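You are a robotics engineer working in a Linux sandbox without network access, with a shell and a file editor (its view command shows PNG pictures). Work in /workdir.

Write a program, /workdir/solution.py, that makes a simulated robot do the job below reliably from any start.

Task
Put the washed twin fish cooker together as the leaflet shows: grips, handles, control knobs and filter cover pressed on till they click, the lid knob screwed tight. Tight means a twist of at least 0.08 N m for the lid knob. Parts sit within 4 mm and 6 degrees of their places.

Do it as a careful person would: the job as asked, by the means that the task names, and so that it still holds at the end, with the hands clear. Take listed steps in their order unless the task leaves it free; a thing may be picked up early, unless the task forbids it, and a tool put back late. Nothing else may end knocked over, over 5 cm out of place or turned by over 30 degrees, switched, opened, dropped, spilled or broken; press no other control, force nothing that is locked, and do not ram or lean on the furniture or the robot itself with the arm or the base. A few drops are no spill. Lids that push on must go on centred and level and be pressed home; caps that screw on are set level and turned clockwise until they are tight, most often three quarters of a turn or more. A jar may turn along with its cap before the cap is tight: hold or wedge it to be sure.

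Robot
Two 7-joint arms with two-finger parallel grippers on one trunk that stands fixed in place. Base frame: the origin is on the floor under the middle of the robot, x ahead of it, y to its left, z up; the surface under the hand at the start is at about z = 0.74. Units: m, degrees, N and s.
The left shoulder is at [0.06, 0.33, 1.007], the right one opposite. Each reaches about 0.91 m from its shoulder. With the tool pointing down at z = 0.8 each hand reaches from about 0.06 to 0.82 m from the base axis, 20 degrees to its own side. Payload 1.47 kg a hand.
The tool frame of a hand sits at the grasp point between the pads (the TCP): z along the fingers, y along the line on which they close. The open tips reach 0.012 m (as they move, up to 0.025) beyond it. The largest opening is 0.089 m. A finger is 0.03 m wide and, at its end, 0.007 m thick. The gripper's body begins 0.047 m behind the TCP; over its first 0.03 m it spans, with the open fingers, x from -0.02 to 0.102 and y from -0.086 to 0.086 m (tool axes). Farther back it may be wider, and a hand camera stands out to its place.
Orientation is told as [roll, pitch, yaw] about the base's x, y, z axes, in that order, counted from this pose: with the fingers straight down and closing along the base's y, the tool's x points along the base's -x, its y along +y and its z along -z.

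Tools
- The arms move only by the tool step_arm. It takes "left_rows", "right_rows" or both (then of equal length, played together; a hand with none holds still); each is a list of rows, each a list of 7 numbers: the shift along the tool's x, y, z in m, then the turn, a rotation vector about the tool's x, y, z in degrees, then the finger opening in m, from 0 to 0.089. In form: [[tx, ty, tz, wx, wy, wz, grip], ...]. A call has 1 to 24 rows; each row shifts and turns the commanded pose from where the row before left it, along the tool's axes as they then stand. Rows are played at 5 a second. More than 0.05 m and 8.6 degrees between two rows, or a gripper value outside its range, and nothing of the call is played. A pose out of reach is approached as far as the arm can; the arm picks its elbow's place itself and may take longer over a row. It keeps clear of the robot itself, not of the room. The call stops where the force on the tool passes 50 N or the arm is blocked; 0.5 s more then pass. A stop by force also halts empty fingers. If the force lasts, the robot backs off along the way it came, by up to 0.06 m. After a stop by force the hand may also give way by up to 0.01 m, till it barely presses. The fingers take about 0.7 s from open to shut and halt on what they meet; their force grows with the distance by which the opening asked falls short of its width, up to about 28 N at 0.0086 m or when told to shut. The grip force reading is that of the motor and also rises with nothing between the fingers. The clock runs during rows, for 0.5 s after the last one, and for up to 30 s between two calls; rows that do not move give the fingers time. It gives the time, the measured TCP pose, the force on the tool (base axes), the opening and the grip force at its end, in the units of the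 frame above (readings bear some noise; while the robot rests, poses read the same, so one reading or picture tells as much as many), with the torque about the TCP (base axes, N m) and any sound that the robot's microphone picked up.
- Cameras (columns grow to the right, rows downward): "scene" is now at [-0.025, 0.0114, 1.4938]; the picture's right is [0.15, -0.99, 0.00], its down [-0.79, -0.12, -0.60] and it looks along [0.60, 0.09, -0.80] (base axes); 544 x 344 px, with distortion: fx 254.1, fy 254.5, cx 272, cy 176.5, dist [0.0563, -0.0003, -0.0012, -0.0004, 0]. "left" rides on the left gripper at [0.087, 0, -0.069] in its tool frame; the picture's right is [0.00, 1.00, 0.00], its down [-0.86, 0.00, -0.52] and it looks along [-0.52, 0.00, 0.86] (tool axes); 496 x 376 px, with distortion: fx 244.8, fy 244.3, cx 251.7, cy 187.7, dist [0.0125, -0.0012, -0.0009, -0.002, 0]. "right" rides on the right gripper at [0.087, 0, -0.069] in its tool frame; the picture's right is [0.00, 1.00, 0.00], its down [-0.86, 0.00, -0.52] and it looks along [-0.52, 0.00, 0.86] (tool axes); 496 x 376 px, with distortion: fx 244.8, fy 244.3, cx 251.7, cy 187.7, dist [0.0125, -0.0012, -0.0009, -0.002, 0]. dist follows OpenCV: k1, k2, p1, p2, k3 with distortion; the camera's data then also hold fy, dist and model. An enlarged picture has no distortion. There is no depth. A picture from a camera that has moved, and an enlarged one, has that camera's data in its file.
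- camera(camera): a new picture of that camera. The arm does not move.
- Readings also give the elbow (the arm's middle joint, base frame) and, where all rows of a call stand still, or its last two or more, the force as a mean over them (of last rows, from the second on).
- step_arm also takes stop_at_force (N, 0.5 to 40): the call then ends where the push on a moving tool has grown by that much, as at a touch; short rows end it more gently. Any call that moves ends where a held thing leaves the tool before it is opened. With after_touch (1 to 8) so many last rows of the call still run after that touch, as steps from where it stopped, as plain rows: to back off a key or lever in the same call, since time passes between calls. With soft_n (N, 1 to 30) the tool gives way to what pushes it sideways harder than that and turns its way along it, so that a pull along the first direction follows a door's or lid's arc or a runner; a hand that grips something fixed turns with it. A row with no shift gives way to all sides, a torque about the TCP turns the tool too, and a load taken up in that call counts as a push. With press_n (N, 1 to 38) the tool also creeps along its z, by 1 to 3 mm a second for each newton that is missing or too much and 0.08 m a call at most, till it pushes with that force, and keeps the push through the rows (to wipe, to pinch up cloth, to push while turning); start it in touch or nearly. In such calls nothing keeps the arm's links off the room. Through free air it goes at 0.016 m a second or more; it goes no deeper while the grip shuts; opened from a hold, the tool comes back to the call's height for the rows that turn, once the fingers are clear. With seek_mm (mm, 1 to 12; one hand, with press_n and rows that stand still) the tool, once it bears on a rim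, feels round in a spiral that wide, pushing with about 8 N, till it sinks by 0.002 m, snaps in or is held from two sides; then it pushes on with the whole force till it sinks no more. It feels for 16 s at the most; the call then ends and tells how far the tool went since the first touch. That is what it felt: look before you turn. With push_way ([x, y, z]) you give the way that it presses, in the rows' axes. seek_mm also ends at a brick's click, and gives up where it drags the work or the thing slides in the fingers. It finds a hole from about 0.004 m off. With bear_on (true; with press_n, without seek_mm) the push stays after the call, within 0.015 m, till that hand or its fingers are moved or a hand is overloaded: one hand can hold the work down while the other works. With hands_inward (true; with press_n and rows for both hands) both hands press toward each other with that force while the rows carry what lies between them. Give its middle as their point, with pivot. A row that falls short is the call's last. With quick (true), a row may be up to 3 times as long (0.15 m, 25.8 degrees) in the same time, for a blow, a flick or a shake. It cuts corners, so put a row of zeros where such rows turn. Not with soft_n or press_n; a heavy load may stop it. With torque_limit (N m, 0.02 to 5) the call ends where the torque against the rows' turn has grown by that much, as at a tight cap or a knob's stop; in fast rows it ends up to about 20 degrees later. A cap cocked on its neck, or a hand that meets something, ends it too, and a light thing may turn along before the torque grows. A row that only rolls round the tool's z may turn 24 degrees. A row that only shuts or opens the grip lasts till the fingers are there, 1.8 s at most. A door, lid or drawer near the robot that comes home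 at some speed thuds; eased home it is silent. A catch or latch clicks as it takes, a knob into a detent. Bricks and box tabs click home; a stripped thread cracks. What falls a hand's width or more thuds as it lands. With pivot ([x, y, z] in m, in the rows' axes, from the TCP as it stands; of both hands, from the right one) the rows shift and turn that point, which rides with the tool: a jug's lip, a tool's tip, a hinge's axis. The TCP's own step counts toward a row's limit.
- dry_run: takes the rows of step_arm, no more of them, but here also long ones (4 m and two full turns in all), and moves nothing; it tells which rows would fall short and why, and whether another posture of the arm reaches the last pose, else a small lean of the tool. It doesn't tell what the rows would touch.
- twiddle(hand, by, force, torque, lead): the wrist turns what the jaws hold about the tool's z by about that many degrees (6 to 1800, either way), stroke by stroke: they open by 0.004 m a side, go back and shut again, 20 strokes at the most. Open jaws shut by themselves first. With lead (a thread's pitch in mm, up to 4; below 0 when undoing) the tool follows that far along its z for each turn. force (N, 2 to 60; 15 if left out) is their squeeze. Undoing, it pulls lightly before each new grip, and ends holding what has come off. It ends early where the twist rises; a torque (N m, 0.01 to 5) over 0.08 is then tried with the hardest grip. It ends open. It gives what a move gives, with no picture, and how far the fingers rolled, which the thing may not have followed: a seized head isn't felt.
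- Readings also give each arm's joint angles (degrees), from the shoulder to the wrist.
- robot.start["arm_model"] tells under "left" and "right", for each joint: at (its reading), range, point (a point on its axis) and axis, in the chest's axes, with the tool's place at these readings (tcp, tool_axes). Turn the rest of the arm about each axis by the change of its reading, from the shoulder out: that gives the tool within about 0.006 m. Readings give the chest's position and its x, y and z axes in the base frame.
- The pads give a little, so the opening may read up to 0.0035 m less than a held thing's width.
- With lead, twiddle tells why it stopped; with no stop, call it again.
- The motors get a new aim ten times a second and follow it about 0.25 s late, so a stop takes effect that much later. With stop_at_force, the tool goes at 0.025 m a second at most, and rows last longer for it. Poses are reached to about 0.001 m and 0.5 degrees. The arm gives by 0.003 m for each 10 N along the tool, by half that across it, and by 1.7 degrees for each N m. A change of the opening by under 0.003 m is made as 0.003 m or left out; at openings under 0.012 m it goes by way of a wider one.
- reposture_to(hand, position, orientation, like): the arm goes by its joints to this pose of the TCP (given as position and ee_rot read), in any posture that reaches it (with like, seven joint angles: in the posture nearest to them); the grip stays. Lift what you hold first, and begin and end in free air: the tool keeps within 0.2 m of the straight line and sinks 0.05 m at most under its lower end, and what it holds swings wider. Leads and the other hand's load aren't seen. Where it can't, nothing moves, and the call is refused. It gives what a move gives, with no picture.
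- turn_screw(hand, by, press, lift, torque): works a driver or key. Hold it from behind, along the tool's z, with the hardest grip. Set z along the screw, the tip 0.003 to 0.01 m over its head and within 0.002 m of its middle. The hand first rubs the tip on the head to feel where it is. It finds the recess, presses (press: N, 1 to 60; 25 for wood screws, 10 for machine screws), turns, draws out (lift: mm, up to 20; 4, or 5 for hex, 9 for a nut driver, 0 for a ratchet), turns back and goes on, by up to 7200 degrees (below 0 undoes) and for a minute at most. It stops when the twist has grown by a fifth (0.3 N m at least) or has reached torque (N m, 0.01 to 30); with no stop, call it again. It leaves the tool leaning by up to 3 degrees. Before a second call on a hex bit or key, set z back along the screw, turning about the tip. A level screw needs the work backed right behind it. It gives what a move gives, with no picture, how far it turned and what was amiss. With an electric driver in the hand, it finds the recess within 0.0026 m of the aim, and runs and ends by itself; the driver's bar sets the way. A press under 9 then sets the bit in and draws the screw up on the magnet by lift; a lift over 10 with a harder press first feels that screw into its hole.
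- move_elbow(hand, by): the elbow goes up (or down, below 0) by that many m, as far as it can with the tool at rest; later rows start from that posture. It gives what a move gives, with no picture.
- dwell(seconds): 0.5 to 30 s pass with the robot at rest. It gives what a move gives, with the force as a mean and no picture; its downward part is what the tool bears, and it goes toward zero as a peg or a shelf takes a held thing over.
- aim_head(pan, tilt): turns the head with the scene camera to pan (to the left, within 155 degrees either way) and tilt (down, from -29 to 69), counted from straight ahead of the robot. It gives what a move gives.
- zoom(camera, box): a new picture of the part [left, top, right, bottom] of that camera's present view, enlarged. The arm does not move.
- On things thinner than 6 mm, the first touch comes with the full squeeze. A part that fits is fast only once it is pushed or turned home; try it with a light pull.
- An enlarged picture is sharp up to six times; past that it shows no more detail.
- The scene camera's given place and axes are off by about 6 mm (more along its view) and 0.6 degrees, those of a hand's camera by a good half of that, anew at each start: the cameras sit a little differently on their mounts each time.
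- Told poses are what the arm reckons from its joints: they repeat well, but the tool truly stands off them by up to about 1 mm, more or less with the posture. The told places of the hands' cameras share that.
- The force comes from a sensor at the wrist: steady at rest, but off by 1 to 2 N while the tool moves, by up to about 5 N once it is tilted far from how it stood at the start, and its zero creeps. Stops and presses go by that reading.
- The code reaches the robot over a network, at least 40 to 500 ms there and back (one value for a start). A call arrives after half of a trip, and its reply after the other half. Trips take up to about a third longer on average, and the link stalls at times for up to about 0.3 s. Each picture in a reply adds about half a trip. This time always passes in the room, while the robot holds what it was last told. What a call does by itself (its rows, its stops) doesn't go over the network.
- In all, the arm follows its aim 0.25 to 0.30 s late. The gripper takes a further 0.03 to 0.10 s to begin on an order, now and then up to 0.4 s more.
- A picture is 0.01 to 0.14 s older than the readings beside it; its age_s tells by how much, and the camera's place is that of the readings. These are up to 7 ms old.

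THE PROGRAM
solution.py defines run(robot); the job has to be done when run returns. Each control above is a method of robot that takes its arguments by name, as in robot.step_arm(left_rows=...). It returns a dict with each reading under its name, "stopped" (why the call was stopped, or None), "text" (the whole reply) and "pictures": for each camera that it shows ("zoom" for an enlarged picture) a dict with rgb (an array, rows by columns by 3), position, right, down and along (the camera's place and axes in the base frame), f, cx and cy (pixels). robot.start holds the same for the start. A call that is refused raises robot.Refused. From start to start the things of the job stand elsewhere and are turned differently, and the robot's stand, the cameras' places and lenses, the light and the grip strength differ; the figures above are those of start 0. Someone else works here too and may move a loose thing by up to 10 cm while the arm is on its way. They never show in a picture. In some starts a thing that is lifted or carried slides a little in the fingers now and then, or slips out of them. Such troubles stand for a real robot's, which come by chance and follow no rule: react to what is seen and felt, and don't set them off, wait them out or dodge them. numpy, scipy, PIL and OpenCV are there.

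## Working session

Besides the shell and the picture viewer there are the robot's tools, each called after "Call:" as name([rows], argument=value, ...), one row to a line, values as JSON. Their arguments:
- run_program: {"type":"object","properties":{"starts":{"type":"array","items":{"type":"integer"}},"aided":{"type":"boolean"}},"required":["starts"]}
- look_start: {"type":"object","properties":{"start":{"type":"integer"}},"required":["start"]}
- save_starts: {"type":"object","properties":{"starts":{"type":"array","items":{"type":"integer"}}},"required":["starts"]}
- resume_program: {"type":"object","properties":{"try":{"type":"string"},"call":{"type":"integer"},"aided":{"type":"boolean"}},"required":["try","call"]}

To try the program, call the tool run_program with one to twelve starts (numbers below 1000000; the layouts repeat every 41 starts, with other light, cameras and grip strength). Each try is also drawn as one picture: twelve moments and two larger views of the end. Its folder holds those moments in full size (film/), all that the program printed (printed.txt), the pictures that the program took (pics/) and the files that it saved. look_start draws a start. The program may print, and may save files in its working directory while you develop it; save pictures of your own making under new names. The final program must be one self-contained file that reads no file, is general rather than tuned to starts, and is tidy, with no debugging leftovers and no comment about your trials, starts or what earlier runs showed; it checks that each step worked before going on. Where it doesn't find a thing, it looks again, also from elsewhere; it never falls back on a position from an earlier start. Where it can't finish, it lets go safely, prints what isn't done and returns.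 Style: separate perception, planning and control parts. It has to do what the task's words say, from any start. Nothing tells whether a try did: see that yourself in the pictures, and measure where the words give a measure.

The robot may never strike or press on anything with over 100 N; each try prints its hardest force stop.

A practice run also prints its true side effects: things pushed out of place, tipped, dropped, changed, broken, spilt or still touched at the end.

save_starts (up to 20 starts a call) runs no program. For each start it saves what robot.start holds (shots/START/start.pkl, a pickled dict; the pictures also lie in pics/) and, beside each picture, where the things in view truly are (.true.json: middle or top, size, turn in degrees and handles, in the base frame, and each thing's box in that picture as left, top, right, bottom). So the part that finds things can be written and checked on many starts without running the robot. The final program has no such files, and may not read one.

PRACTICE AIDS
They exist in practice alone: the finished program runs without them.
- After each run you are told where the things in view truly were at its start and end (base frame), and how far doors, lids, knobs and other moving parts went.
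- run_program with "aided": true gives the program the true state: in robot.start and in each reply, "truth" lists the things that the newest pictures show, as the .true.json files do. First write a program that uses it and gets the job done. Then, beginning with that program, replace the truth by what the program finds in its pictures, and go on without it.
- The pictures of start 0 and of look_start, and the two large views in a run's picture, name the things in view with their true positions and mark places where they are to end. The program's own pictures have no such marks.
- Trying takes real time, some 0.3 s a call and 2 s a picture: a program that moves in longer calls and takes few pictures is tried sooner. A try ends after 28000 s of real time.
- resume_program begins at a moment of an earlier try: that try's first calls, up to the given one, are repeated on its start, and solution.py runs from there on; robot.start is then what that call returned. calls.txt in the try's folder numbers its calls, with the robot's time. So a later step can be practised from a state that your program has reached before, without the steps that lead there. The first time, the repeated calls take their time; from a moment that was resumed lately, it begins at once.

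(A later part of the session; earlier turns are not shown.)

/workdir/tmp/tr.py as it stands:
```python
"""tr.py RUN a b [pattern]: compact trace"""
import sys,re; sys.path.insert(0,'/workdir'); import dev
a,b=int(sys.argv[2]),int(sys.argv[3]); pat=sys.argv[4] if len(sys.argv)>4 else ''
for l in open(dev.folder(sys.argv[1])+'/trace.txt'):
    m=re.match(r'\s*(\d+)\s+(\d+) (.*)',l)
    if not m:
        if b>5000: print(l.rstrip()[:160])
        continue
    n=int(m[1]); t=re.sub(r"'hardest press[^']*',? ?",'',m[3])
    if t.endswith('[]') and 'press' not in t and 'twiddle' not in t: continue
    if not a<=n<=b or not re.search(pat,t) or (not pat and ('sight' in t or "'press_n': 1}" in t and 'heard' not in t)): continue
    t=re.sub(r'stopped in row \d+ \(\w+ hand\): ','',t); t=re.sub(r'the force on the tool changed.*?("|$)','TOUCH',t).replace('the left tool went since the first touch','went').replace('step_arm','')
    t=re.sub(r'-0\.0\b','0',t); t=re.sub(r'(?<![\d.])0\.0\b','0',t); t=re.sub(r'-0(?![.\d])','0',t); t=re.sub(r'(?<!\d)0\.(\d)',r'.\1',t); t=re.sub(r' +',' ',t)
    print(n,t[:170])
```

```bash
cd /workdir && cat src/g_plan.py src/h_control.py
```

```text
@dataclass
class Leg:
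    """A stretch of a route: tool poses and postures, gone through by rows or in a swing of the joints."""
    tools: np.ndarray
    joints: np.ndarray
    swing: bool = False


class Router:
    """Finds routes for a hand with a given opening and load, which is (boxes, pose in the tool's frame)."""

    MARGIN, TIGHT, ELBOW_MARGIN = 0.014, 0.002, 0.012
    SWING_HEIGHT, CEILING = 1.02, 1.16

    def __init__(self, arm, space, opening, load=None):
        self.arm, self.space, self.boxes, self.load = arm, space, gripper_boxes(opening), load
        self.pivot = apply(load[1], corners(load[0])).mean((0, 1)) if load else np.zeros(3)

    def clearance(self, tools, enough):
        result = self.space.clearance(tools, self.boxes, enough)
        return np.minimum(result, self.space.clearance(tools @ self.load[1], self.load[0], enough)) if self.load else result

    def elbow_room(self, joints):
        return self.space.distance(self.arm.balls(joints)).min(1) - Arm.BALL

    def footing(self, joints):
        """The room that is left if the elbow strays: where the upper arm stands upright, rows may take it either way."""
        room = self.space.distance(self.arm.balls(joints)[:, :4]).min(1) - Arm.BALL
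        return (room - 0.12 * ramp(np.abs(joints[..., 1]), 16, 8)).min()

    def _passable(self, joints, start):
        """Whether the arm keeps its limits and its distance, or at least gets no nearer to anything than it is."""
        room = min(self.ELBOW_MARGIN, self.elbow_room(start)[0] - 2 * MM)
        return (self.arm.allows(joints) | ~self.arm.allows(start)).all() and self.elbow_room(joints).min() >= room

    def _glide(self, joints, tools, margin):
        if self.clearance(tools, max(margin, 0) + MM).min() < margin:
            return None
        postures = self.arm.track(joints, tools)
        arrives = gap(self.arm.tools(postures[-1])[0], tools[-1])[0] < 3 * MM
        safe = self._passable(postures, joints) and self.footing(postures) >= min(0, self.footing(joints) - 0.01)
        return Leg(tools, postures) if arrives and safe else None

    def _chain(self, joints, stretches):
        legs = []
        for tools, margin in stretches:
            leg = self._glide(legs[-1].joints[-1] if legs else joints, tools, margin)
            if leg is None:
                return None
            legs.append(leg)
        return legs

    def _margin_at(self, tool):
        return min(self.clearance(tool, self.MARGIN)[0] - 0.5 * MM, self.TIGHT)

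    def reachable(self, tools, *ends):
        spare = min(0.012, *self.arm.solve(np.array(ends))[1]) - 1e-4
        return self.arm.within_reach(tools, self.pivot, spare)

    def straight(self, joints, start, goal):
        tools = np.array([*self.reachable(between(start, goal), start, goal)[:-1], goal])
        return self._chain(joints, [(tools, min(self._margin_at(start), self._margin_at(goal)))])

    def _lift(self, start, goal, height, inset=0.0):
        """The tops over start and goal, and the stretches up from the one and down to the other.

        An inset moves the tops toward the robot's middle, away from the wall.
        """
        tops, ways = [], []
        for end in (start, goal):
            rise = max(height - end[2, 3], 0)
            knee = raised(end, min(rise, 0.07))
            tops.append(shifted(raised(end, rise), (0, -np.sign(end[1, 3]) * inset * (rise > 0.1), 0)))
            ways.append(np.array([end, *self.reachable([*between(end, knee), *between(knee, tops[-1])], start, goal)]))
        return tops, (ways[0][1:], self._margin_at(start)), (ways[1][::-1], self._margin_at(goal))

    def by_rows(self, joints, start, goal):
        """Up, across as low as it is safe, and down."""
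        for height in np.arange(min(max(start[2, 3] + 0.02, goal[2, 3]), self.CEILING - MM), self.CEILING, 0.015):
            tops, up, down = self._lift(start, goal, height)
            across = self.reachable(self.arm.arc(*tops), start, goal)
            if self.clearance(across, self.MARGIN).min() >= self.MARGIN:
                return self._chain(joints, [up, (across, self.TIGHT), down])
        return None

    def _swing(self, start, goal):
        joints = np.linspace(start, goal, int(np.abs(goal - start).max() / 4) + 2)
        tools = self.arm.tools(joints)
        gaps = self.clearance(tools, 2 * self.MARGIN)
        least = max(min(gaps[0], gaps[-1]) - 3 * MM, min(self.TIGHT, gaps[0] - MM))
        clear = gaps.min() >= least and self._passable(joints, start)
        return Leg(tools, joints, True) if clear else None

    def by_swing(self, joints, start, goal):
        """Up, over by the joints, which sets the posture anew, and down."""
        for rise, inset in ((0, 0), (0, 0.12), (0.07, 0)):
            _, up, down = self._lift(start, goal, self.SWING_HEIGHT + rise, inset)
            first = self._chain(joints, [up])
            if first is None:
                continue
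            risen = first[0].joints[-1]
            for swivel in self.arm.swivels:
                posture = self.arm.solve(down[0][0], swivel)[0][0]
                last = self.arm.allows(posture) and self.footing(posture) >= 0 and self._chain(posture, [down])
                if not last:
                    continue
                vias = [np.r_[via[:6], (risen[6] + posture[6]) / 2] for via in self.arm.vias]
                for stops in [[risen, posture]] + [[risen, via, posture] for via in vias]:
                    swings = [self._swing(a, b) for a, b in itertools.pairwise(stops)]
                    if all(swings):
                        swings[-1].tools[-1] = down[0][0]
                        return first + swings + last
        return None

    def route(self, joints, start, goal):
        """The legs from start to goal, or None. The last leg comes down from above the goal."""
        distance, angle = gap(start, goal)
        sideways = np.linalg.norm((start - goal)[:2, 3])
        ways = [self.by_rows, self.by_swing] if self.load or distance < 0.1 else [self.by_swing, self.by_rows]
        if angle < 45 and sideways < 0.01 + 0.8 * abs(start[2, 3] - goal[2, 3]) and sideways < 0.08:
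            ways.insert(0, self.straight)
        return next(filter(None, (way(joints, start, goal) for way in ways)), None)

    def detour(self, joints, start, goal):
        """A route that begins with a step out of a tight place, or None."""
        ways = [-start[:3, 2], *(np.r_[way, rise] for rise in (0.4, 0) for way in circle(1, count=8))]
        for distance, way in itertools.product((0.03, 0.08), ways):
            aside = shifted(start, distance * unit(way))
            first = self._chain(joints, [(between(start, aside, 0.01), self._margin_at(start))])
            rest = first and self.route(first[-1].joints[-1], aside, goal)
            if rest:
                return first + rest
        return None


@dataclass(eq=False)
class Grasp:
    """The tool's pose in a thing's frame. Askew pads don't lie flat on its faces."""
    hold: np.ndarray
    width: float
    cost: float
    pinch: Pinch
    askew: bool

    @property
    def seated(self):
        """The hold when the thing is in its seat."""
        return rolled_holds(self)[-1] if self.pinch.slant else self.hold


@functools.cache
def grasps_of(kind):
    """All the ways to take a kind of thing by its pinches."""
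    result, itself = [], Space([(kind.shape.boxes, np.eye(4))])
    for pinch in kind.pinches:
        frame = flat(*np.array(pinch.centre) * MM, pinch.yaw) @ pose(rotation=turn((1, 0, 0), pinch.slant))
        xs, zs = np.meshgrid(np.linspace(-0.45, 0.45, 7) * pinch.length, np.linspace(-0.48, 0.48, 20) * pinch.height)
        pitches = (0,) if pinch.slant else (-5, 5, *range(-180, 180, 10))
        for roll in (0,) if pinch.slant or pinch.length < 10 else (0, -12, 12):
            width = (pinch.width + pinch.height * np.sin(np.radians(abs(roll)))) * MM
            found = []
            for pitch, flip in itertools.product(pitches, (0, 180)):
                sine, cosine = np.sin(np.radians(pitch)), np.cos(np.radians(pitch))
                aside, ahead = xs * cosine - zs * sine, -xs * sine - zs * cosine
                tool = frame @ pose(rotation=turn((0, 1, 0), pitch) @ turn((1, 0, 0), roll) @ turn(UP, flip)) @ DOWN
                for bite in [7] if pinch.slant else np.arange(-12, max(ahead.max() + 2, 7), 2):
                    covered = ((np.abs(aside) < 15) & (ahead < bite)).mean()
                    if covered > max(0.25, 4 / pinch.height):
                        cost = 3 * (1 - covered) + 1.5 * bool(roll) + 0.02 * np.linalg.norm(
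                            np.subtract(pinch.centre, kind.pinches[0].centre)[:2]) * (not pinch.slant)
                        found.append(Grasp(tool @ pose((0, 0, bite * MM - tip_reach(width))), width, cost, pinch, bool(roll)))
            gaps = itself.clearance([grasp.hold for grasp in found], gripper_boxes(width + 4 * MM), 2 * MM)
            result += [grasp for grasp, room in zip(found, gaps) if room > 1.2 * MM or pinch.slant]
    return result


def about_flange(grasp, angle):
    """A turn about the edge of the flange that a slanted pinch holds, which lowers the far side."""
    side = np.sign(grasp.pinch.centre[1])
    return about(np.array([0, side * 103, 98]) * MM, turn((1, 0, 0), side * angle))


def rolled_holds(grasp):
    """The holds that the tool passes through as it rolls a slanted pinch upright."""
    return np.array([about_flange(grasp, angle) @ grasp.hold for angle in np.linspace(0, abs(grasp.pinch.slant), 6)])


@dataclass
class Transfer:
    """A plan to take a thing with a hand and to set it down in a place, or to pass it to the other hand."""
    hand: object
    grasp: Grasp
    opening: float
    place: np.ndarray
    final: bool = False
    taken_by: Grasp = None


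class Planner:
    """Chooses hands, grasps and places from what is known of the scene."""

    HOVER = 0.045
    BERTH = np.array([[-0.015], [0.015]])

    def __init__(self, scene, hands):
        self.scene, self.hands = scene, hands

    def other(self, hand):
        return self.hands[self.hands[0] is hand]

    def bodies(self, hand, without=None, parked=True):
        """What is in a hand's way, with the other arm parked or as it is. The helping hand gives the cooker a berth."""
        shunned = [] if hand is self.hands[0] else self.scene.all(HOUSING)
        result = [(thing.boxes + self.BERTH * bool(thing.borne_by(shunned)), thing.pose)
                  for thing in self.scene.parts + self.scene.fixtures if not thing.borne_by([without])]
        result += [(np.array([[(-0.06, -0.06, -0.4), (0.06, 0.06, 0.07)]]), pose(each.arm.shoulder)) for each in self.hands]
        other = self.other(hand)
        joints = other.arm.solve(other.home)[0] if parked else other.joints
        balls = other.arm.balls(joints)[0]
        return result + [(np.stack([balls - 0.05, balls + 0.05], 1), np.eye(4)),
                         (gripper_boxes(other.width), other.home if parked else other.pose)]

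    def router(self, hand):
        load = hand.load and (hand.load.boxes, hand.load.offset)
        return Router(hand.arm, Space(self.bodies(hand, hand.load, False)), hand.width, load)

    def rate(self, hand, thing, place, grasps, rise=0.01, holds=None):
        """What each grasp costs with the thing in a place (inf if it won't do), and the best opening for it."""
        tools = place @ np.reshape([grasp.hold for grasp in grasps] if holds is None else holds, (-1, 4, 4))
        costs, openings = np.full(len(grasps), np.inf), np.zeros(len(grasps))
        tilts = np.degrees(np.arccos(np.clip(-tools[:, 2, 2], -1, 1)))
        usable = np.flatnonzero(tilts < 76)
        if not len(usable):
            return costs, openings
        lifted = tools[usable].copy()
        lifted[:, 2, 3] += rise
        joints, slacks = hand.arm.solve(lifted)
        costs[usable] = np.where(hand.arm.allows(joints) & (slacks > 3 * MM), (tilts[usable] / 30) ** 2
                                 + ramp(slacks, 0.02, 0) + 1.5 * ramp(np.abs(joints[:, 6]), 120, 167), np.inf)
        bodies = self.bodies(hand, thing)
        around, with_thing = Space(bodies), Space(bodies + [(thing.boxes, place)])
        widths = np.array([grasp.width for grasp in grasps])
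        for width in set(widths):
            group = np.flatnonzero(np.isfinite(costs) & (widths == width))
            if len(group):
                shut = around.clearance(tools[group], gripper_boxes(width), 3 * MM)
                costs[group] += np.where(shut > 1.2 * MM, ramp(shut, 3 * MM, 0) * 2, np.inf)
            group = group[np.isfinite(costs[group])]
            if len(group):
                choices = np.unique(np.minimum(width + np.array([5, 8, 13, 22]) * MM, WIDEST))
                way_in = tools[group, None] @ np.array([pose((0, 0, -back)) for back in (0, 0.02, *[self.HOVER] * 3)])
                way_in[..., 2, 3] += (0, 0, 0, 0.035, 0.08)
                gaps = np.array([with_thing.clearance(way_in, gripper_boxes(opening), 6 * MM).reshape(-1, 5).min(1)
                                 for opening in choices])
                best = (np.minimum(gaps, 3 * MM) + 0.3 * gaps + 0.01 * choices[:, None]).argmax(0)
                room, openings[group] = gaps[best, np.arange(len(group))], choices[best]
                costs[group] += np.where(room > 1.2 * MM, ramp(room, 3 * MM, 0) * 2
                                         + ramp(openings[group] - width, 13 * MM, 3 * MM), np.inf)
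        usable = np.flatnonzero(np.isfinite(costs))
        if len(usable):
            room = around.distance(hand.arm.balls(hand.arm.solve(tools[usable])[0])).min(1) - Arm.BALL
            costs[usable] += np.where(room > Router.ELBOW_MARGIN, ramp(room, 0.04, 0), np.inf)
        return costs, openings

    def picks(self, hand, thing, grasps):
        """The grasps that can take the thing where it lies, as (cost, grasp, opening), the best first."""
        costs, openings = self.rate(hand, thing, thing.pose, grasps)
        costs = costs + [grasp.cost + thing.failures(grasp) for grasp in grasps]
        return [(costs[i], grasps[i], openings[i]) for i in np.argsort(costs) if np.isfinite(costs[i])]

    def seatings(self, thing, step, seat):
        """The ways in which the assembling hand can set the thing on its seat, as (cost, grasp, place)."""
        grasps = [grasp for grasp in grasps_of(thing.kind) if not grasp.askew
                  and (step.joint == RESTS or grasp.pinch.centre == thing.kind.pinches[0].centre)
                  and (step.joint != SCREWS or grasp.hold[2, 2] < -0.999)]
        holds = [grasp.seated for grasp in grasps]
        hand, result = self.hands[0], []
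        for yaw in np.arange(0, 360, max(thing.kind.period, 60)):
            place = raised(seat, step.drop * MM) @ flat(0, 0, 0, yaw)
            costs = self.rate(hand, thing, place, grasps, step.hover, holds)[0]
            if thing.kind is POT:
                costs += self.rate(hand, thing, raised(place, step.hover), grasps, 0.07)[0] / 4
< truncated lines 285-313 >
...elf.hands[0], 1.5 * seatings[0][0] + seatings[0][1].cost + (3 if choosy else np.inf)
        picks = {grasp: (cost, opening) for cost, grasp, opening in self.picks(hand, thing, list({way[1]: 0 for way in seatings}))}
        ways = [(picks[grasp][0] + 1.5 * cost, grasp, place) for cost, grasp, place in seatings if grasp in picks]
        for cost, grasp, place in sorted(ways, key=lambda way: way[0])[:12]:
            if cost < limit and self.can_carry(hand, thing, grasp, raised(place, step.hover)):
                return Transfer(hand, grasp, picks[grasp][1], place, final=True)
        return None

    def spots(self, hand, thing, rest):
        """Free places on the table within the reach of this hand and the assembling one, the best first."""
        reaches = [self.hands[0].arm.shoulder[:2], hand.arm.shoulder[:2]]
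        grid = [point for point in itertools.product(np.arange(0.2, 0.76, 0.025), np.arange(-0.4, 0.9, 0.025))
                if all(0.26 < np.linalg.norm(point - shoulder) < 0.7 for shoulder in reaches)]
        places = np.array([flat(x, y, MAT_TOP, 0) for x, y in grid])[:, None] @ np.array(
            [flat(0, 0, 0, yaw) for yaw in range(0, 360, 30)])
        points = apply(rest, corners(thing.boxes).reshape(-1, 3))
        places, outline = places.reshape(-1, 4, 4), np.array([[points.min(0), points.max(0)]])
        standing = Space([(other.boxes, other.pose) for other in self.scene.parts + self.scene.fixtures
                          if not other.borne_by([thing]) and other.corners[:, 2].max() > MAT_TOP + 4 * MM])
        room = standing.clearance(places, outline, 0.05)
        feet = corners(outline)[0] @ places[:, :3, :3].transpose(0, 2, 1) + places[:, None, :3, 3]
        free = (room > 0.012) & self.scene.on_table(feet, 0.015).all(1)
        places, room = places[free], room[free]
        if not len(places):
            return places
        depths = self.scene.mat_depths(np.linspace(feet[free, ::2], feet[free, ::2][:, (1, 3, 0, 2)], 6))
        even = (depths.min((0, 2)) > 0.01) | (depths.max((0, 2)) < -0.01)
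        places[:, 2, 3] = np.where(depths.max((0, 2)) > 0, MAT_TOP, TABLE_TOP)
        places = places @ rest
        costs = (3 * np.linalg.norm(places[:, :2, 3] - thing.middle[:2], axis=1) + 2 * ramp(room, 0.05, 0.01)
                 + ~even * 0.15 / np.ptp(outline[..., :2]) - 0.08 * (places[:, :3, :3] * thing.pose[:3, :3]).sum((1, 2))
                 + sum(2 * ramp(np.linalg.norm(places[:, :2, 3] - shoulder, axis=1), 0.58, 0.7) for shoulder in reaches))
        return places[np.argsort(costs)]

    def staging(self, hand, thing, picks, rest, onward, leads_on=lambda: True):
        """A transfer that lays the thing down in the given rest where the assembling hand has an onward grasp."""
        picks = [pick for pick in picks if (rest @ pick[1].hold)[2, 2] < -0.3][:80]
        grasps, tries = [pick[1] for pick in picks], 0
        for place in self.spots(hand, thing, rest)[:500] if picks else ():
            costs = self.rate(hand, thing, place, grasps)[0] + [pick[0] for pick in picks]
            if not np.isfinite(costs.min()) or self.rate(self.hands[0], thing, place, onward)[0].min() > 2.5:
                continue
            _, grasp, opening = picks[costs.argmin()]
            if self.can_carry(hand, thing, grasp, raised(place, 0.02)):
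                with thing.supposed_at(place):
                    if leads_on():
                        return Transfer(hand, grasp, opening, place)
            tries += 1
            if tries > 25:
                break
        return None

    def standing(self, hand, thing, picks, step, seatings):
        """A transfer that stands the thing upright where the assembling hand can take it to its seat."""
        return self.staging(hand, thing, picks, np.eye(4), list({way[1]: 0 for way in seatings})[:30],
                            lambda: self.direct(thing, step, seatings, True))

    def shifting(self, hand, thing, picks):
        """A transfer that lays a toppled thing where it can be taken from its top."""
        rest = pose(-UP * (corners(thing.boxes) @ thing.pose[2, :3]).min(), thing.pose[:3, :3])
        onward = [grasp for grasp in grasps_of(thing.kind) if grasp.hold[2, 2] < -0.75 and (rest @ grasp.hold)[2, 2] < -0.7]
        return self.staging(hand, thing, picks, rest, onward) if onward and tilt_of(rest) > 30 else None

    def passing(self, giver, thing, picks):
        """A transfer that holds an overturned thing out to the other hand, which takes it from its top."""
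        taker = self.other(giver)
        takes = sorted((grasp for grasp in grasps_of(thing.kind) if grasp.hold[2, 2] < -0.98 and not grasp.askew),
                       key=lambda grasp: grasp.cost + 40 * grasp.hold[2, 2])
        across = unit(taker.arm.shoulder - giver.arm.shoulder)
        meeting = (giver.arm.shoulder + taker.arm.shoulder) / 2 + (0.42, 0, 0.07)
        for _, grasp, opening in picks[:30]:
            giving = Space([(gripper_boxes(width), grasp.hold) for width in (grasp.width, grasp.width + 0.012)])
            fitting = [take for take in takes if min(giving.clearance(take.hold, gripper_boxes(width), 4 * MM)[0]
                                                     for width in (take.width, take.width + 0.012)) > 3 * MM]
            for take, spin in itertools.product(fitting[:4], range(0, 360, 30)):
                line = unit(grasp.hold[:3, 2] - take.hold[:3, 2])
                rotation = turn(across, spin) @ Rotation.align_vectors([across], [line])[0].as_matrix()
                place = pose(meeting, rotation)
                if all(self.can_pose(hand, thing, place @ hold @ pose((0, 0, -back)))
                       for hand, hold in ((giver, grasp.hold), (taker, take.hold)) for back in (0, 0.1)):
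                    if self.can_carry(giver, thing, grasp, place):
                        return Transfer(giver, grasp, opening, place, taken_by=take)
        return None

    def can_pose(self, hand, thing, tool):
        joints, slack = hand.arm.solve(tool)
        router = Router(hand.arm, Space(self.bodies(hand, thing)), WIDEST)
        return (slack[0] > 0.02 and hand.arm.allows(joints)[0] and abs(joints[0, 6]) < 130
                and router.clearance(tool, 0.03)[0] > 0.025 and router.elbow_room(joints)[0] > 0.025)

    def transfer(self, thing, step, seat, choosy):
        """The next transfer that brings the thing to its seat, or nearer to it."""
        seatings = self.seatings(thing, step, seat)
        if not seatings:
            raise Setback(f"the seat of the {thing.kind.name} is out of reach")
        plan = None if choosy and tilt_of(thing.pose) > 5 else self.direct(thing, step, seatings, choosy)
        if plan:
            return plan
        options = [(hand, picks) for hand in self.hands if (picks := self.picks(hand, thing, grasps_of(thing.kind)))]
        options.sort(key=lambda option: option[1][0][0])
        for hand, picks in options:
            plan = plan or self.standing(hand, thing, picks, step, seatings)
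        plan = plan or self.direct(thing, step, seatings, False)
        for way, (hand, picks) in itertools.product((self.shifting, self.passing), options):
            plan = plan or way(hand, thing, picks)
        if plan is None:
            raise Setback(f"no hand can take the {thing.kind.name} where it lies")
        return plan


# ======================================================================================
# Control: moving, feeling and looking with the hands
# ======================================================================================


@dataclass(frozen=True)
class Pace:
    """The longest shift and turn of one row."""
    shift: float
    turn: float


BRISK, STEADY, GENTLE, CREEP = Pace(0.04, 8.0), Pace(0.025, 6.0), Pace(0.01, 2.5), Pace(0.0025, 1.5)


class Link:
    """The robot, its newest readings and the clicks that it has heard."""

    def __init__(self, robot):
        self.robot, self.readings = robot, robot.start
        self.clicked = False

    def call(self, tool, **arguments):
        """Makes a call. A part has clicked from when it snaps on till when it pops off."""
        self.readings = getattr(self.robot, tool)(**arguments)
        for sound in re.findall(r"\b(snap|click|pop)", self.readings["text"].partition("heard:")[2].partition("\n")[0]):
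            self.clicked = sound != "pop"
        return self.readings

    def picture(self, camera, box=None):
        if box is None:
            return self.robot.camera(camera=camera)["pictures"][camera]
        return self.robot.zoom(camera=camera, box=box)["pictures"]["zoom"]


def roll_pitch_yaw(rotation):
    yaw = heading(rotation[:, 0])
    pitch = heading((np.hypot(*rotation[:2, 0]), -rotation[2, 0]))
    rest = turn((0, 1, 0), -pitch) @ turn(UP, -yaw) @ rotation
    return [float(heading(rest[1:, 1])), float(pitch), float(yaw)]


class Hand:
    """One arm with its gripper and camera. Its home is out of the other arm's way."""

    def __init__(self, link, side, swivels, home, lean):
        self.link, self.side = link, side
        self.arm = Arm(link.readings, side, swivels)
        self.home = self.arm.facing_out(self.arm.shoulder + home, lean)
        self.camera = Camera(link.readings["pictures"][side], self.pose)
        self.opening, self.load = WIDEST, None

    def read(self, name):
        return np.array(self.link.readings[f"{self.side}_{name}"])

    @property
    def pose(self):
        return pose(self.read("position"), Rotation.from_euler("xyz", self.read("ee_rot"), degrees=True).as_matrix()) @ DOWN

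    @property
    def joints(self):
        return self.read("joint angles")

    @property
    def width(self):
        return float(np.clip(self.read("gripper_width"), 0, WIDEST))

    def play(self, steps, **options):
        """Plays steps along the tool's axes. Tells whether a touch that was asked for has ended them."""
        rows = [[*map(float, step), float(self.opening)] for step in steps]
        stopped = self.link.call("step_arm", **{f"{self.side}_rows": rows}, **options)["stopped"]
        if stopped and not (options and "force" in stopped or "seek_mm" in options):
            raise Setback(f"the {self.side} hand was {stopped}")
        return bool(stopped)

    def follow(self, path, pace, **options):
        """Moves through the poses, easing in and out. Tells whether it ended at a touch."""
        path = [self.pose, *path]
        steps = np.array([difference(b, a) for a, b in itertools.pairwise(path)])
        lengths = np.maximum(np.linalg.norm(steps[:, :3], axis=1) / pace.shift,
                             np.degrees(np.linalg.norm(steps[:, 3:], axis=1)) / pace.turn)
        marks = np.r_[0, np.cumsum(lengths + 1e-9)]
        for begin, end in itertools.pairwise(np.linspace(0, marks[-1], int(marks[-1] / 20) + 2)):
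            count = int(np.ceil(end - begin))
            shares = np.r_[0.3, 0.7, np.ones(count - 2), 0.7, 0.3] if count > 2 else np.ones(count)
            places = np.interp(begin + (end - begin) * np.cumsum(shares) / shares.sum(), marks, np.arange(len(marks)))
            legs = np.minimum(places.astype(int), len(steps) - 1)
            poses = [self.pose] + [nudged(path[leg], steps[leg] * (place - leg)) for leg, place in zip(legs, places)]
            moves = [difference(inverse(a) @ b, np.eye(4)) for a, b in itertools.pairwise(poses)]
            if self.play([np.r_[move[:3], np.degrees(move[3:])] for move in moves] + [np.zeros(6)], **options):
                return True
        return False

    def move(self, goal, pace=GENTLE, **options):
        """Goes straight to the pose and corrects what the readings show to be left. Tells whether it touched."""
        for _ in range(3):
            if alike(self.pose, goal, 0.9 * MM, 0.6):
                break
            if self.follow([goal], pace, **options):
                return True
        return False

    def swing(self, goal, posture):
        """Goes by the joints, in parts short enough for the tool to stay near the straight line."""
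        halfway = (self.joints + posture) / 2
        middle, ends = self.arm.tools(halfway)[0], np.array([self.pose[:3, 3], goal[:3, 3]])
        divisible = np.abs(posture - self.joints).max() > 20
        if not divisible or (np.linalg.norm(middle[:3, 3] - ends.mean(0)) < 0.15 and middle[2, 3] > ends[:, 2].min() - 0.03):
            try:
                stopped = self.link.call("reposture_to", hand=self.side, position=goal[:3, 3].tolist(),
                                         orientation=roll_pitch_yaw((goal @ DOWN)[:3, :3]), like=posture.tolist())["stopped"]
            except self.link.robot.Refused as refusal:
                if not divisible:
                    raise Setback(f"the {self.side} arm can't swing there: {refusal}") from refusal
            else:
                if stopped:
                    raise Setback(f"the {self.side} hand was {stopped}")
                return
        self.swing(middle, halfway)
        self.swing(goal, posture)

    def travel(self, legs):
        for leg in legs:
            if leg.swing:
                self.swing(leg.tools[-1], leg.joints[-1])
            elif not all(alike(self.pose, tool, MM, 1) for tool in leg.tools):
                self.follow(leg.tools, STEADY if self.load else BRISK)

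    def grip(self, opening):
        self.opening = min(opening, WIDEST)
        if abs(self.width - self.opening) > 1.5 * MM:
            self.play([np.zeros(6)])

    def hold(self, thing):
        """Notes what the hand holds from now on, or that it holds nothing."""
        if self.load and self.load.base is self:
            self.load.attach(None)
        self.load = thing
        if thing:
            thing.attach(self)

    def back_off(self, distance):
        self.move(self.pose @ pose((0, 0, -distance)), STEADY)

    def press(self, force, lean=0.3, **options):
        """Pushes down with the force and eases off again. A lean toward the shoulder makes up for the arm's give."""
        way = unit(lean * unit((self.arm.shoulder - self.pose[:3, 3]) * (1, 1, 0)) - UP) @ self.pose[:3, :3]
        self.play([np.zeros(6)] * 6, press_n=force, push_way=way.tolist(), **options)
        self.play([np.zeros(6)] * 6, press_n=1, push_way=way.tolist())

    def twiddle(self, angle, torque, lead):
        """Turns what the jaws hold. Tells whether it has become tight."""
        reply = self.link.call("twiddle", hand=self.side, by=angle, force=15, torque=torque, lead=lead)
        self.opening = self.width
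        return "rose to the torque" in reply["text"]

    def look(self, points=None):
        """A new view, enlarged to the points if any are given."""
        picture = self.link.picture(self.side, None if points is None else self.camera.box_around(points, self.pose))
        return View(picture, self.camera, self.pose, [(gripper_boxes(self.width)[:9], self.pose)])
```

```bash
cd /workdir/tmp && grep -n "STEP\|SETBACK" ../runs/030_start51/trace.txt | cut -c1-150 | head -8; python tr.py 030_start51 100 235 | cut -c1-190 | head -90
```

```text
64:  44    84 STEP 0 drip cup real 305s
83:  88   167 STEP 1 side grip real 379s
87: 100   190 SETBACK the fingers missed the side grip
120: 173   308 STEP 2 side grip real 518s
159: 219   402 SETBACK the side grip doesn't click
164: 225   408 SETBACK no hand can take the side grip where it lies
170: 236   417 SETBACK no hand can take the side grip where it lies
174: 242   423 SETBACK no hand can take the side grip where it lies
100 SETBACK the fingers missed the side grip
107  gauge housing .59 (-.2 .1 0)[0 0 0]ERR(0 0 0)y0t0/0
111  measure side grip .71 (282 331 745)y163t8 (1.2 1.2 -.4)[-1.2 -5.0 3.1] ERR(1 0 0)y-1t8/7
111  measure side grip .71 (282 332 745)y163t7 (-.1 -.2 .8)[1.2 -.7 0] ERR(1 0 -1)y-1t7/7
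111  plan left stage hold (0 -3 31)y-90t170 tilt 10 open 46/24 to (300 475 748)y180t0 .5s
117  measure side grip .80 (260 434 748)y93t0 (.7 .1 0)[0 0 0] ERR(0 0 0)y0t0/0
120  gripped 23.9 27.7 [0, -.3, 0]
124  load .72 (0 0 0)[0 0 0] ERR(0 1 0)y0t0/0
126  > (300.0 479.5 779.4) F [-.4, 0, .2] w 23.9 ["TOUCH]
128  plan left stage hold (0 -13 34)y-90t150 tilt 23 open 46/24 to (325 275 740)y150t0 1.0s
134  measure side grip .93 (282 333 747)y164t8 (-.3 1.8 1.9)[.8 1.2 .2] ERR(1 2 1)y0t8/7
137  gripped 23.9 27.6 [.1, -.2, 0]
141  load .59 (0 0 0)[0 0 0] ERR(0 2 0)y0t0/0
143  > (331.6 286.0 774.9) F [-.1, -.9, .5] w 23.9 ["TOUCH]
146  plan left FINAL hold (0 0 18)y0t180 tilt 0 open 89/84 to (682 176 830)y-5t0 .2s
152  measure side grip .92 (324 274 740)y150t0 (-1.0 -.3 .1)[0 0 -.4] ERR(-1 0 0)y0t0/0
154  gripped 84.0 27.8 [.2, 0, .2]
158  load .67 (0 0 0)[0 0 0] ERR(0 1 -1)y0t0/0
158  gauge housing .41 (4.0 .2 0)[0 0 0]ERR(4 0 0)y0t0/0
161  load .69 (0 0 0)[0 0 0] ERR(1 0 0)y0t0/0
161  gauge housing .45 (.8 -.1 0)[0 0 -.1]ERR(4 0 1)y0t0/0
163  > (687.0 175.5 861.1) F [.2, .3, .3] w 84.0 ["TOUCH]
164  > {'press_n': 8, 'seek_mm': 5} (682.3 177.2 849.2) F [-1.0, -.3, 1.3] w 84.0 ['went: [-.005, .0019, -.0117]', 'it sank and bears again, or is held from two sides; the co
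165  landed True (4.1 -.9 .9)[0 .3 .3]
166  > {'press_n': 24} (681.6 176.8 847.7) F [-1.8, 1.1, 23.7] w 84.0 ['heard: snap']
172  gauge housing .60 (-4.2 .4 0)[0 0 .2]ERR(0 0 0)y0t0/0
173  gauge side grip .93 (.2 .2 0)[0 0 .1]ERR(1 0 0)y0t0/0 due (-.2 -.2 0)[0 0 .1]
173 STEP 2 side grip real 518s
173  plan left FINAL hold (0 0 18)y180t180 tilt 0 open 89/84 to (404 203 830)y175t0 .2s
177  measure side grip .92 (301 476 748)y-180t0 (1.3 -.2 .1)[0 0 .5] ERR(1 1 0)y0t0/0
180  gripped 84.0 27.7 [.1, .1, 0]
183  load .53 (0 0 0)[0 0 0] ERR(1 0 -1)y0t0/0
183  gauge housing .40 (-.3 -.4 0)[0 0 0]ERR(0 0 1)y0t0/0
186  load .52 (5.8 -.9 -6.8)[2.0 .4 -.7] ERR(7 0 7)y1t2/0
186  gauge housing .29 (.1 -1.1 0)[0 0 -.2]ERR(0 -1 1)y0t0/0
188  load .42 (1.5 -.4 -1.0)[1.4 .3 -.8] ERR(8 1 8)y2t1/2
188  gauge housing .33 (-.4 -.1 0)[0 0 0]ERR(-1 -1 0)y0t0/0
190  load .38 (4.9 -.6 -3.6)[1.5 -.7 -.7] ERR(13 1 11)y2t1/3
190  gauge housing .40 (.3 .1 0)[0 0 0]ERR(0 -1 0)y0t0/0
191  > (393.4 201.9 863.2) F [0, .2, .1] w 84.0 ["TOUCH]
192  > (394.3 201.7 863.3) F [.3, .1, .3] w 84.0 ["TOUCH]
193  > {'press_n': 8, 'seek_mm': 5} (389.8 198.3 862.8) F [.6, -1.5, 7.9] w 84.0 ['went: [-.0048, -.0034, 0]']
195  landed False (4.8 1.7 23.0)[-.5 .4 .2]
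196  load .22 (0 0 0)[0 0 0] ERR(13 0 11)y2t1/4
196  gauge housing .48 (-.1 -.1 0)[0 0 0]ERR(0 -1 0)y0t0/0
197  > (388.0 200.7 859.8) F [.1, -.1, -.7] w 84.0 ["TOUCH]
198  load .33 (-4.4 -.3 .5)[-2.5 -9.9 2.3] ERR(11 2 10)y-1t10/4
198  gauge housing .49 (.7 .2 0)[0 0 -.2]ERR(-1 -1 0)y0t0/0
199  > (389.2 202.1 857.4) F [.3, .1, -.9] w 84.0 ["TOUCH]
200  load .58 (-4.3 -.1 2.5)[-.4 -19.5 -.1] ERR(9 1 8)y-3t24/6
200  gauge housing .43 (3.3 .7 0)[0 0 -.7]ERR(0 0 1)y0t0/0
201  > (389.9 202.3 857.6) F [-.1, -.1, -.4] w 84.0 ["TOUCH]
202  > (389.6 202.3 857.2) F [-.1, .1, -.6] w 84.0 ["TOUCH]
203  > {'press_n': 8, 'seek_mm': 5} (381.7 206.2 779.4) F [.1, 0, -.6] w 84.0 ['went: [-.0073, .0041, -.0691]', 'it sank and bears again, or is held from two sides; the comma
204  landed True (21.2 -1.4 -59.7)[-1.1 -18.1 1.3]
205  > {'press_n': 24} (382.2 206.8 778.5) F [.5, -.3, -1.1] w 84.0 ['the force on the tool passed its limit at 50 N (the readings are from after the stop); the commanded pos
207  > {'press_n': 28} (383.9 206.6 778.5) F [0, .2, -.6] w 84.0 ['the force on the tool passed its limit at 50 N (the readings are from after the stop); the commanded pose i
215  > {'press_n': 28} (395.3 208.3 852.9) F [-6.8, 5.6, 25.7] w 0 []
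217  > {'press_n': 36} (395.0 208.4 852.8) F [-11.8, 6.9, 41.8] w 0 []
219 SETBACK the side grip doesn't click
222  gauge housing .66 (4.9 -.6 0)[0 0 -.8]ERR(0 -1 0)y0t0/0
225  measure side grip .13 (393 208 740)y174t0 (3.4 -.1 -29.6)[-2.6 -14.9 -1.6] ERR(-21 4 0)y2t0/90
225  measure side grip .55 (413 205 740)y173t0 (-.5 1.0 -8.5)[.4 1.2 -.1] ERR(-1 1 0)y1t0/90
225 SETBACK no hand can take the side grip where it lies
227  gauge housing .67 (-.2 .2 0)[0 0 0]ERR(0 -1 0)y0t0/0
231  measure side grip .00 (409 205 748)y173t0 (-4.0 .5 8.0)[0 0 0] ERR(-5 1 8)y1t0/90
```

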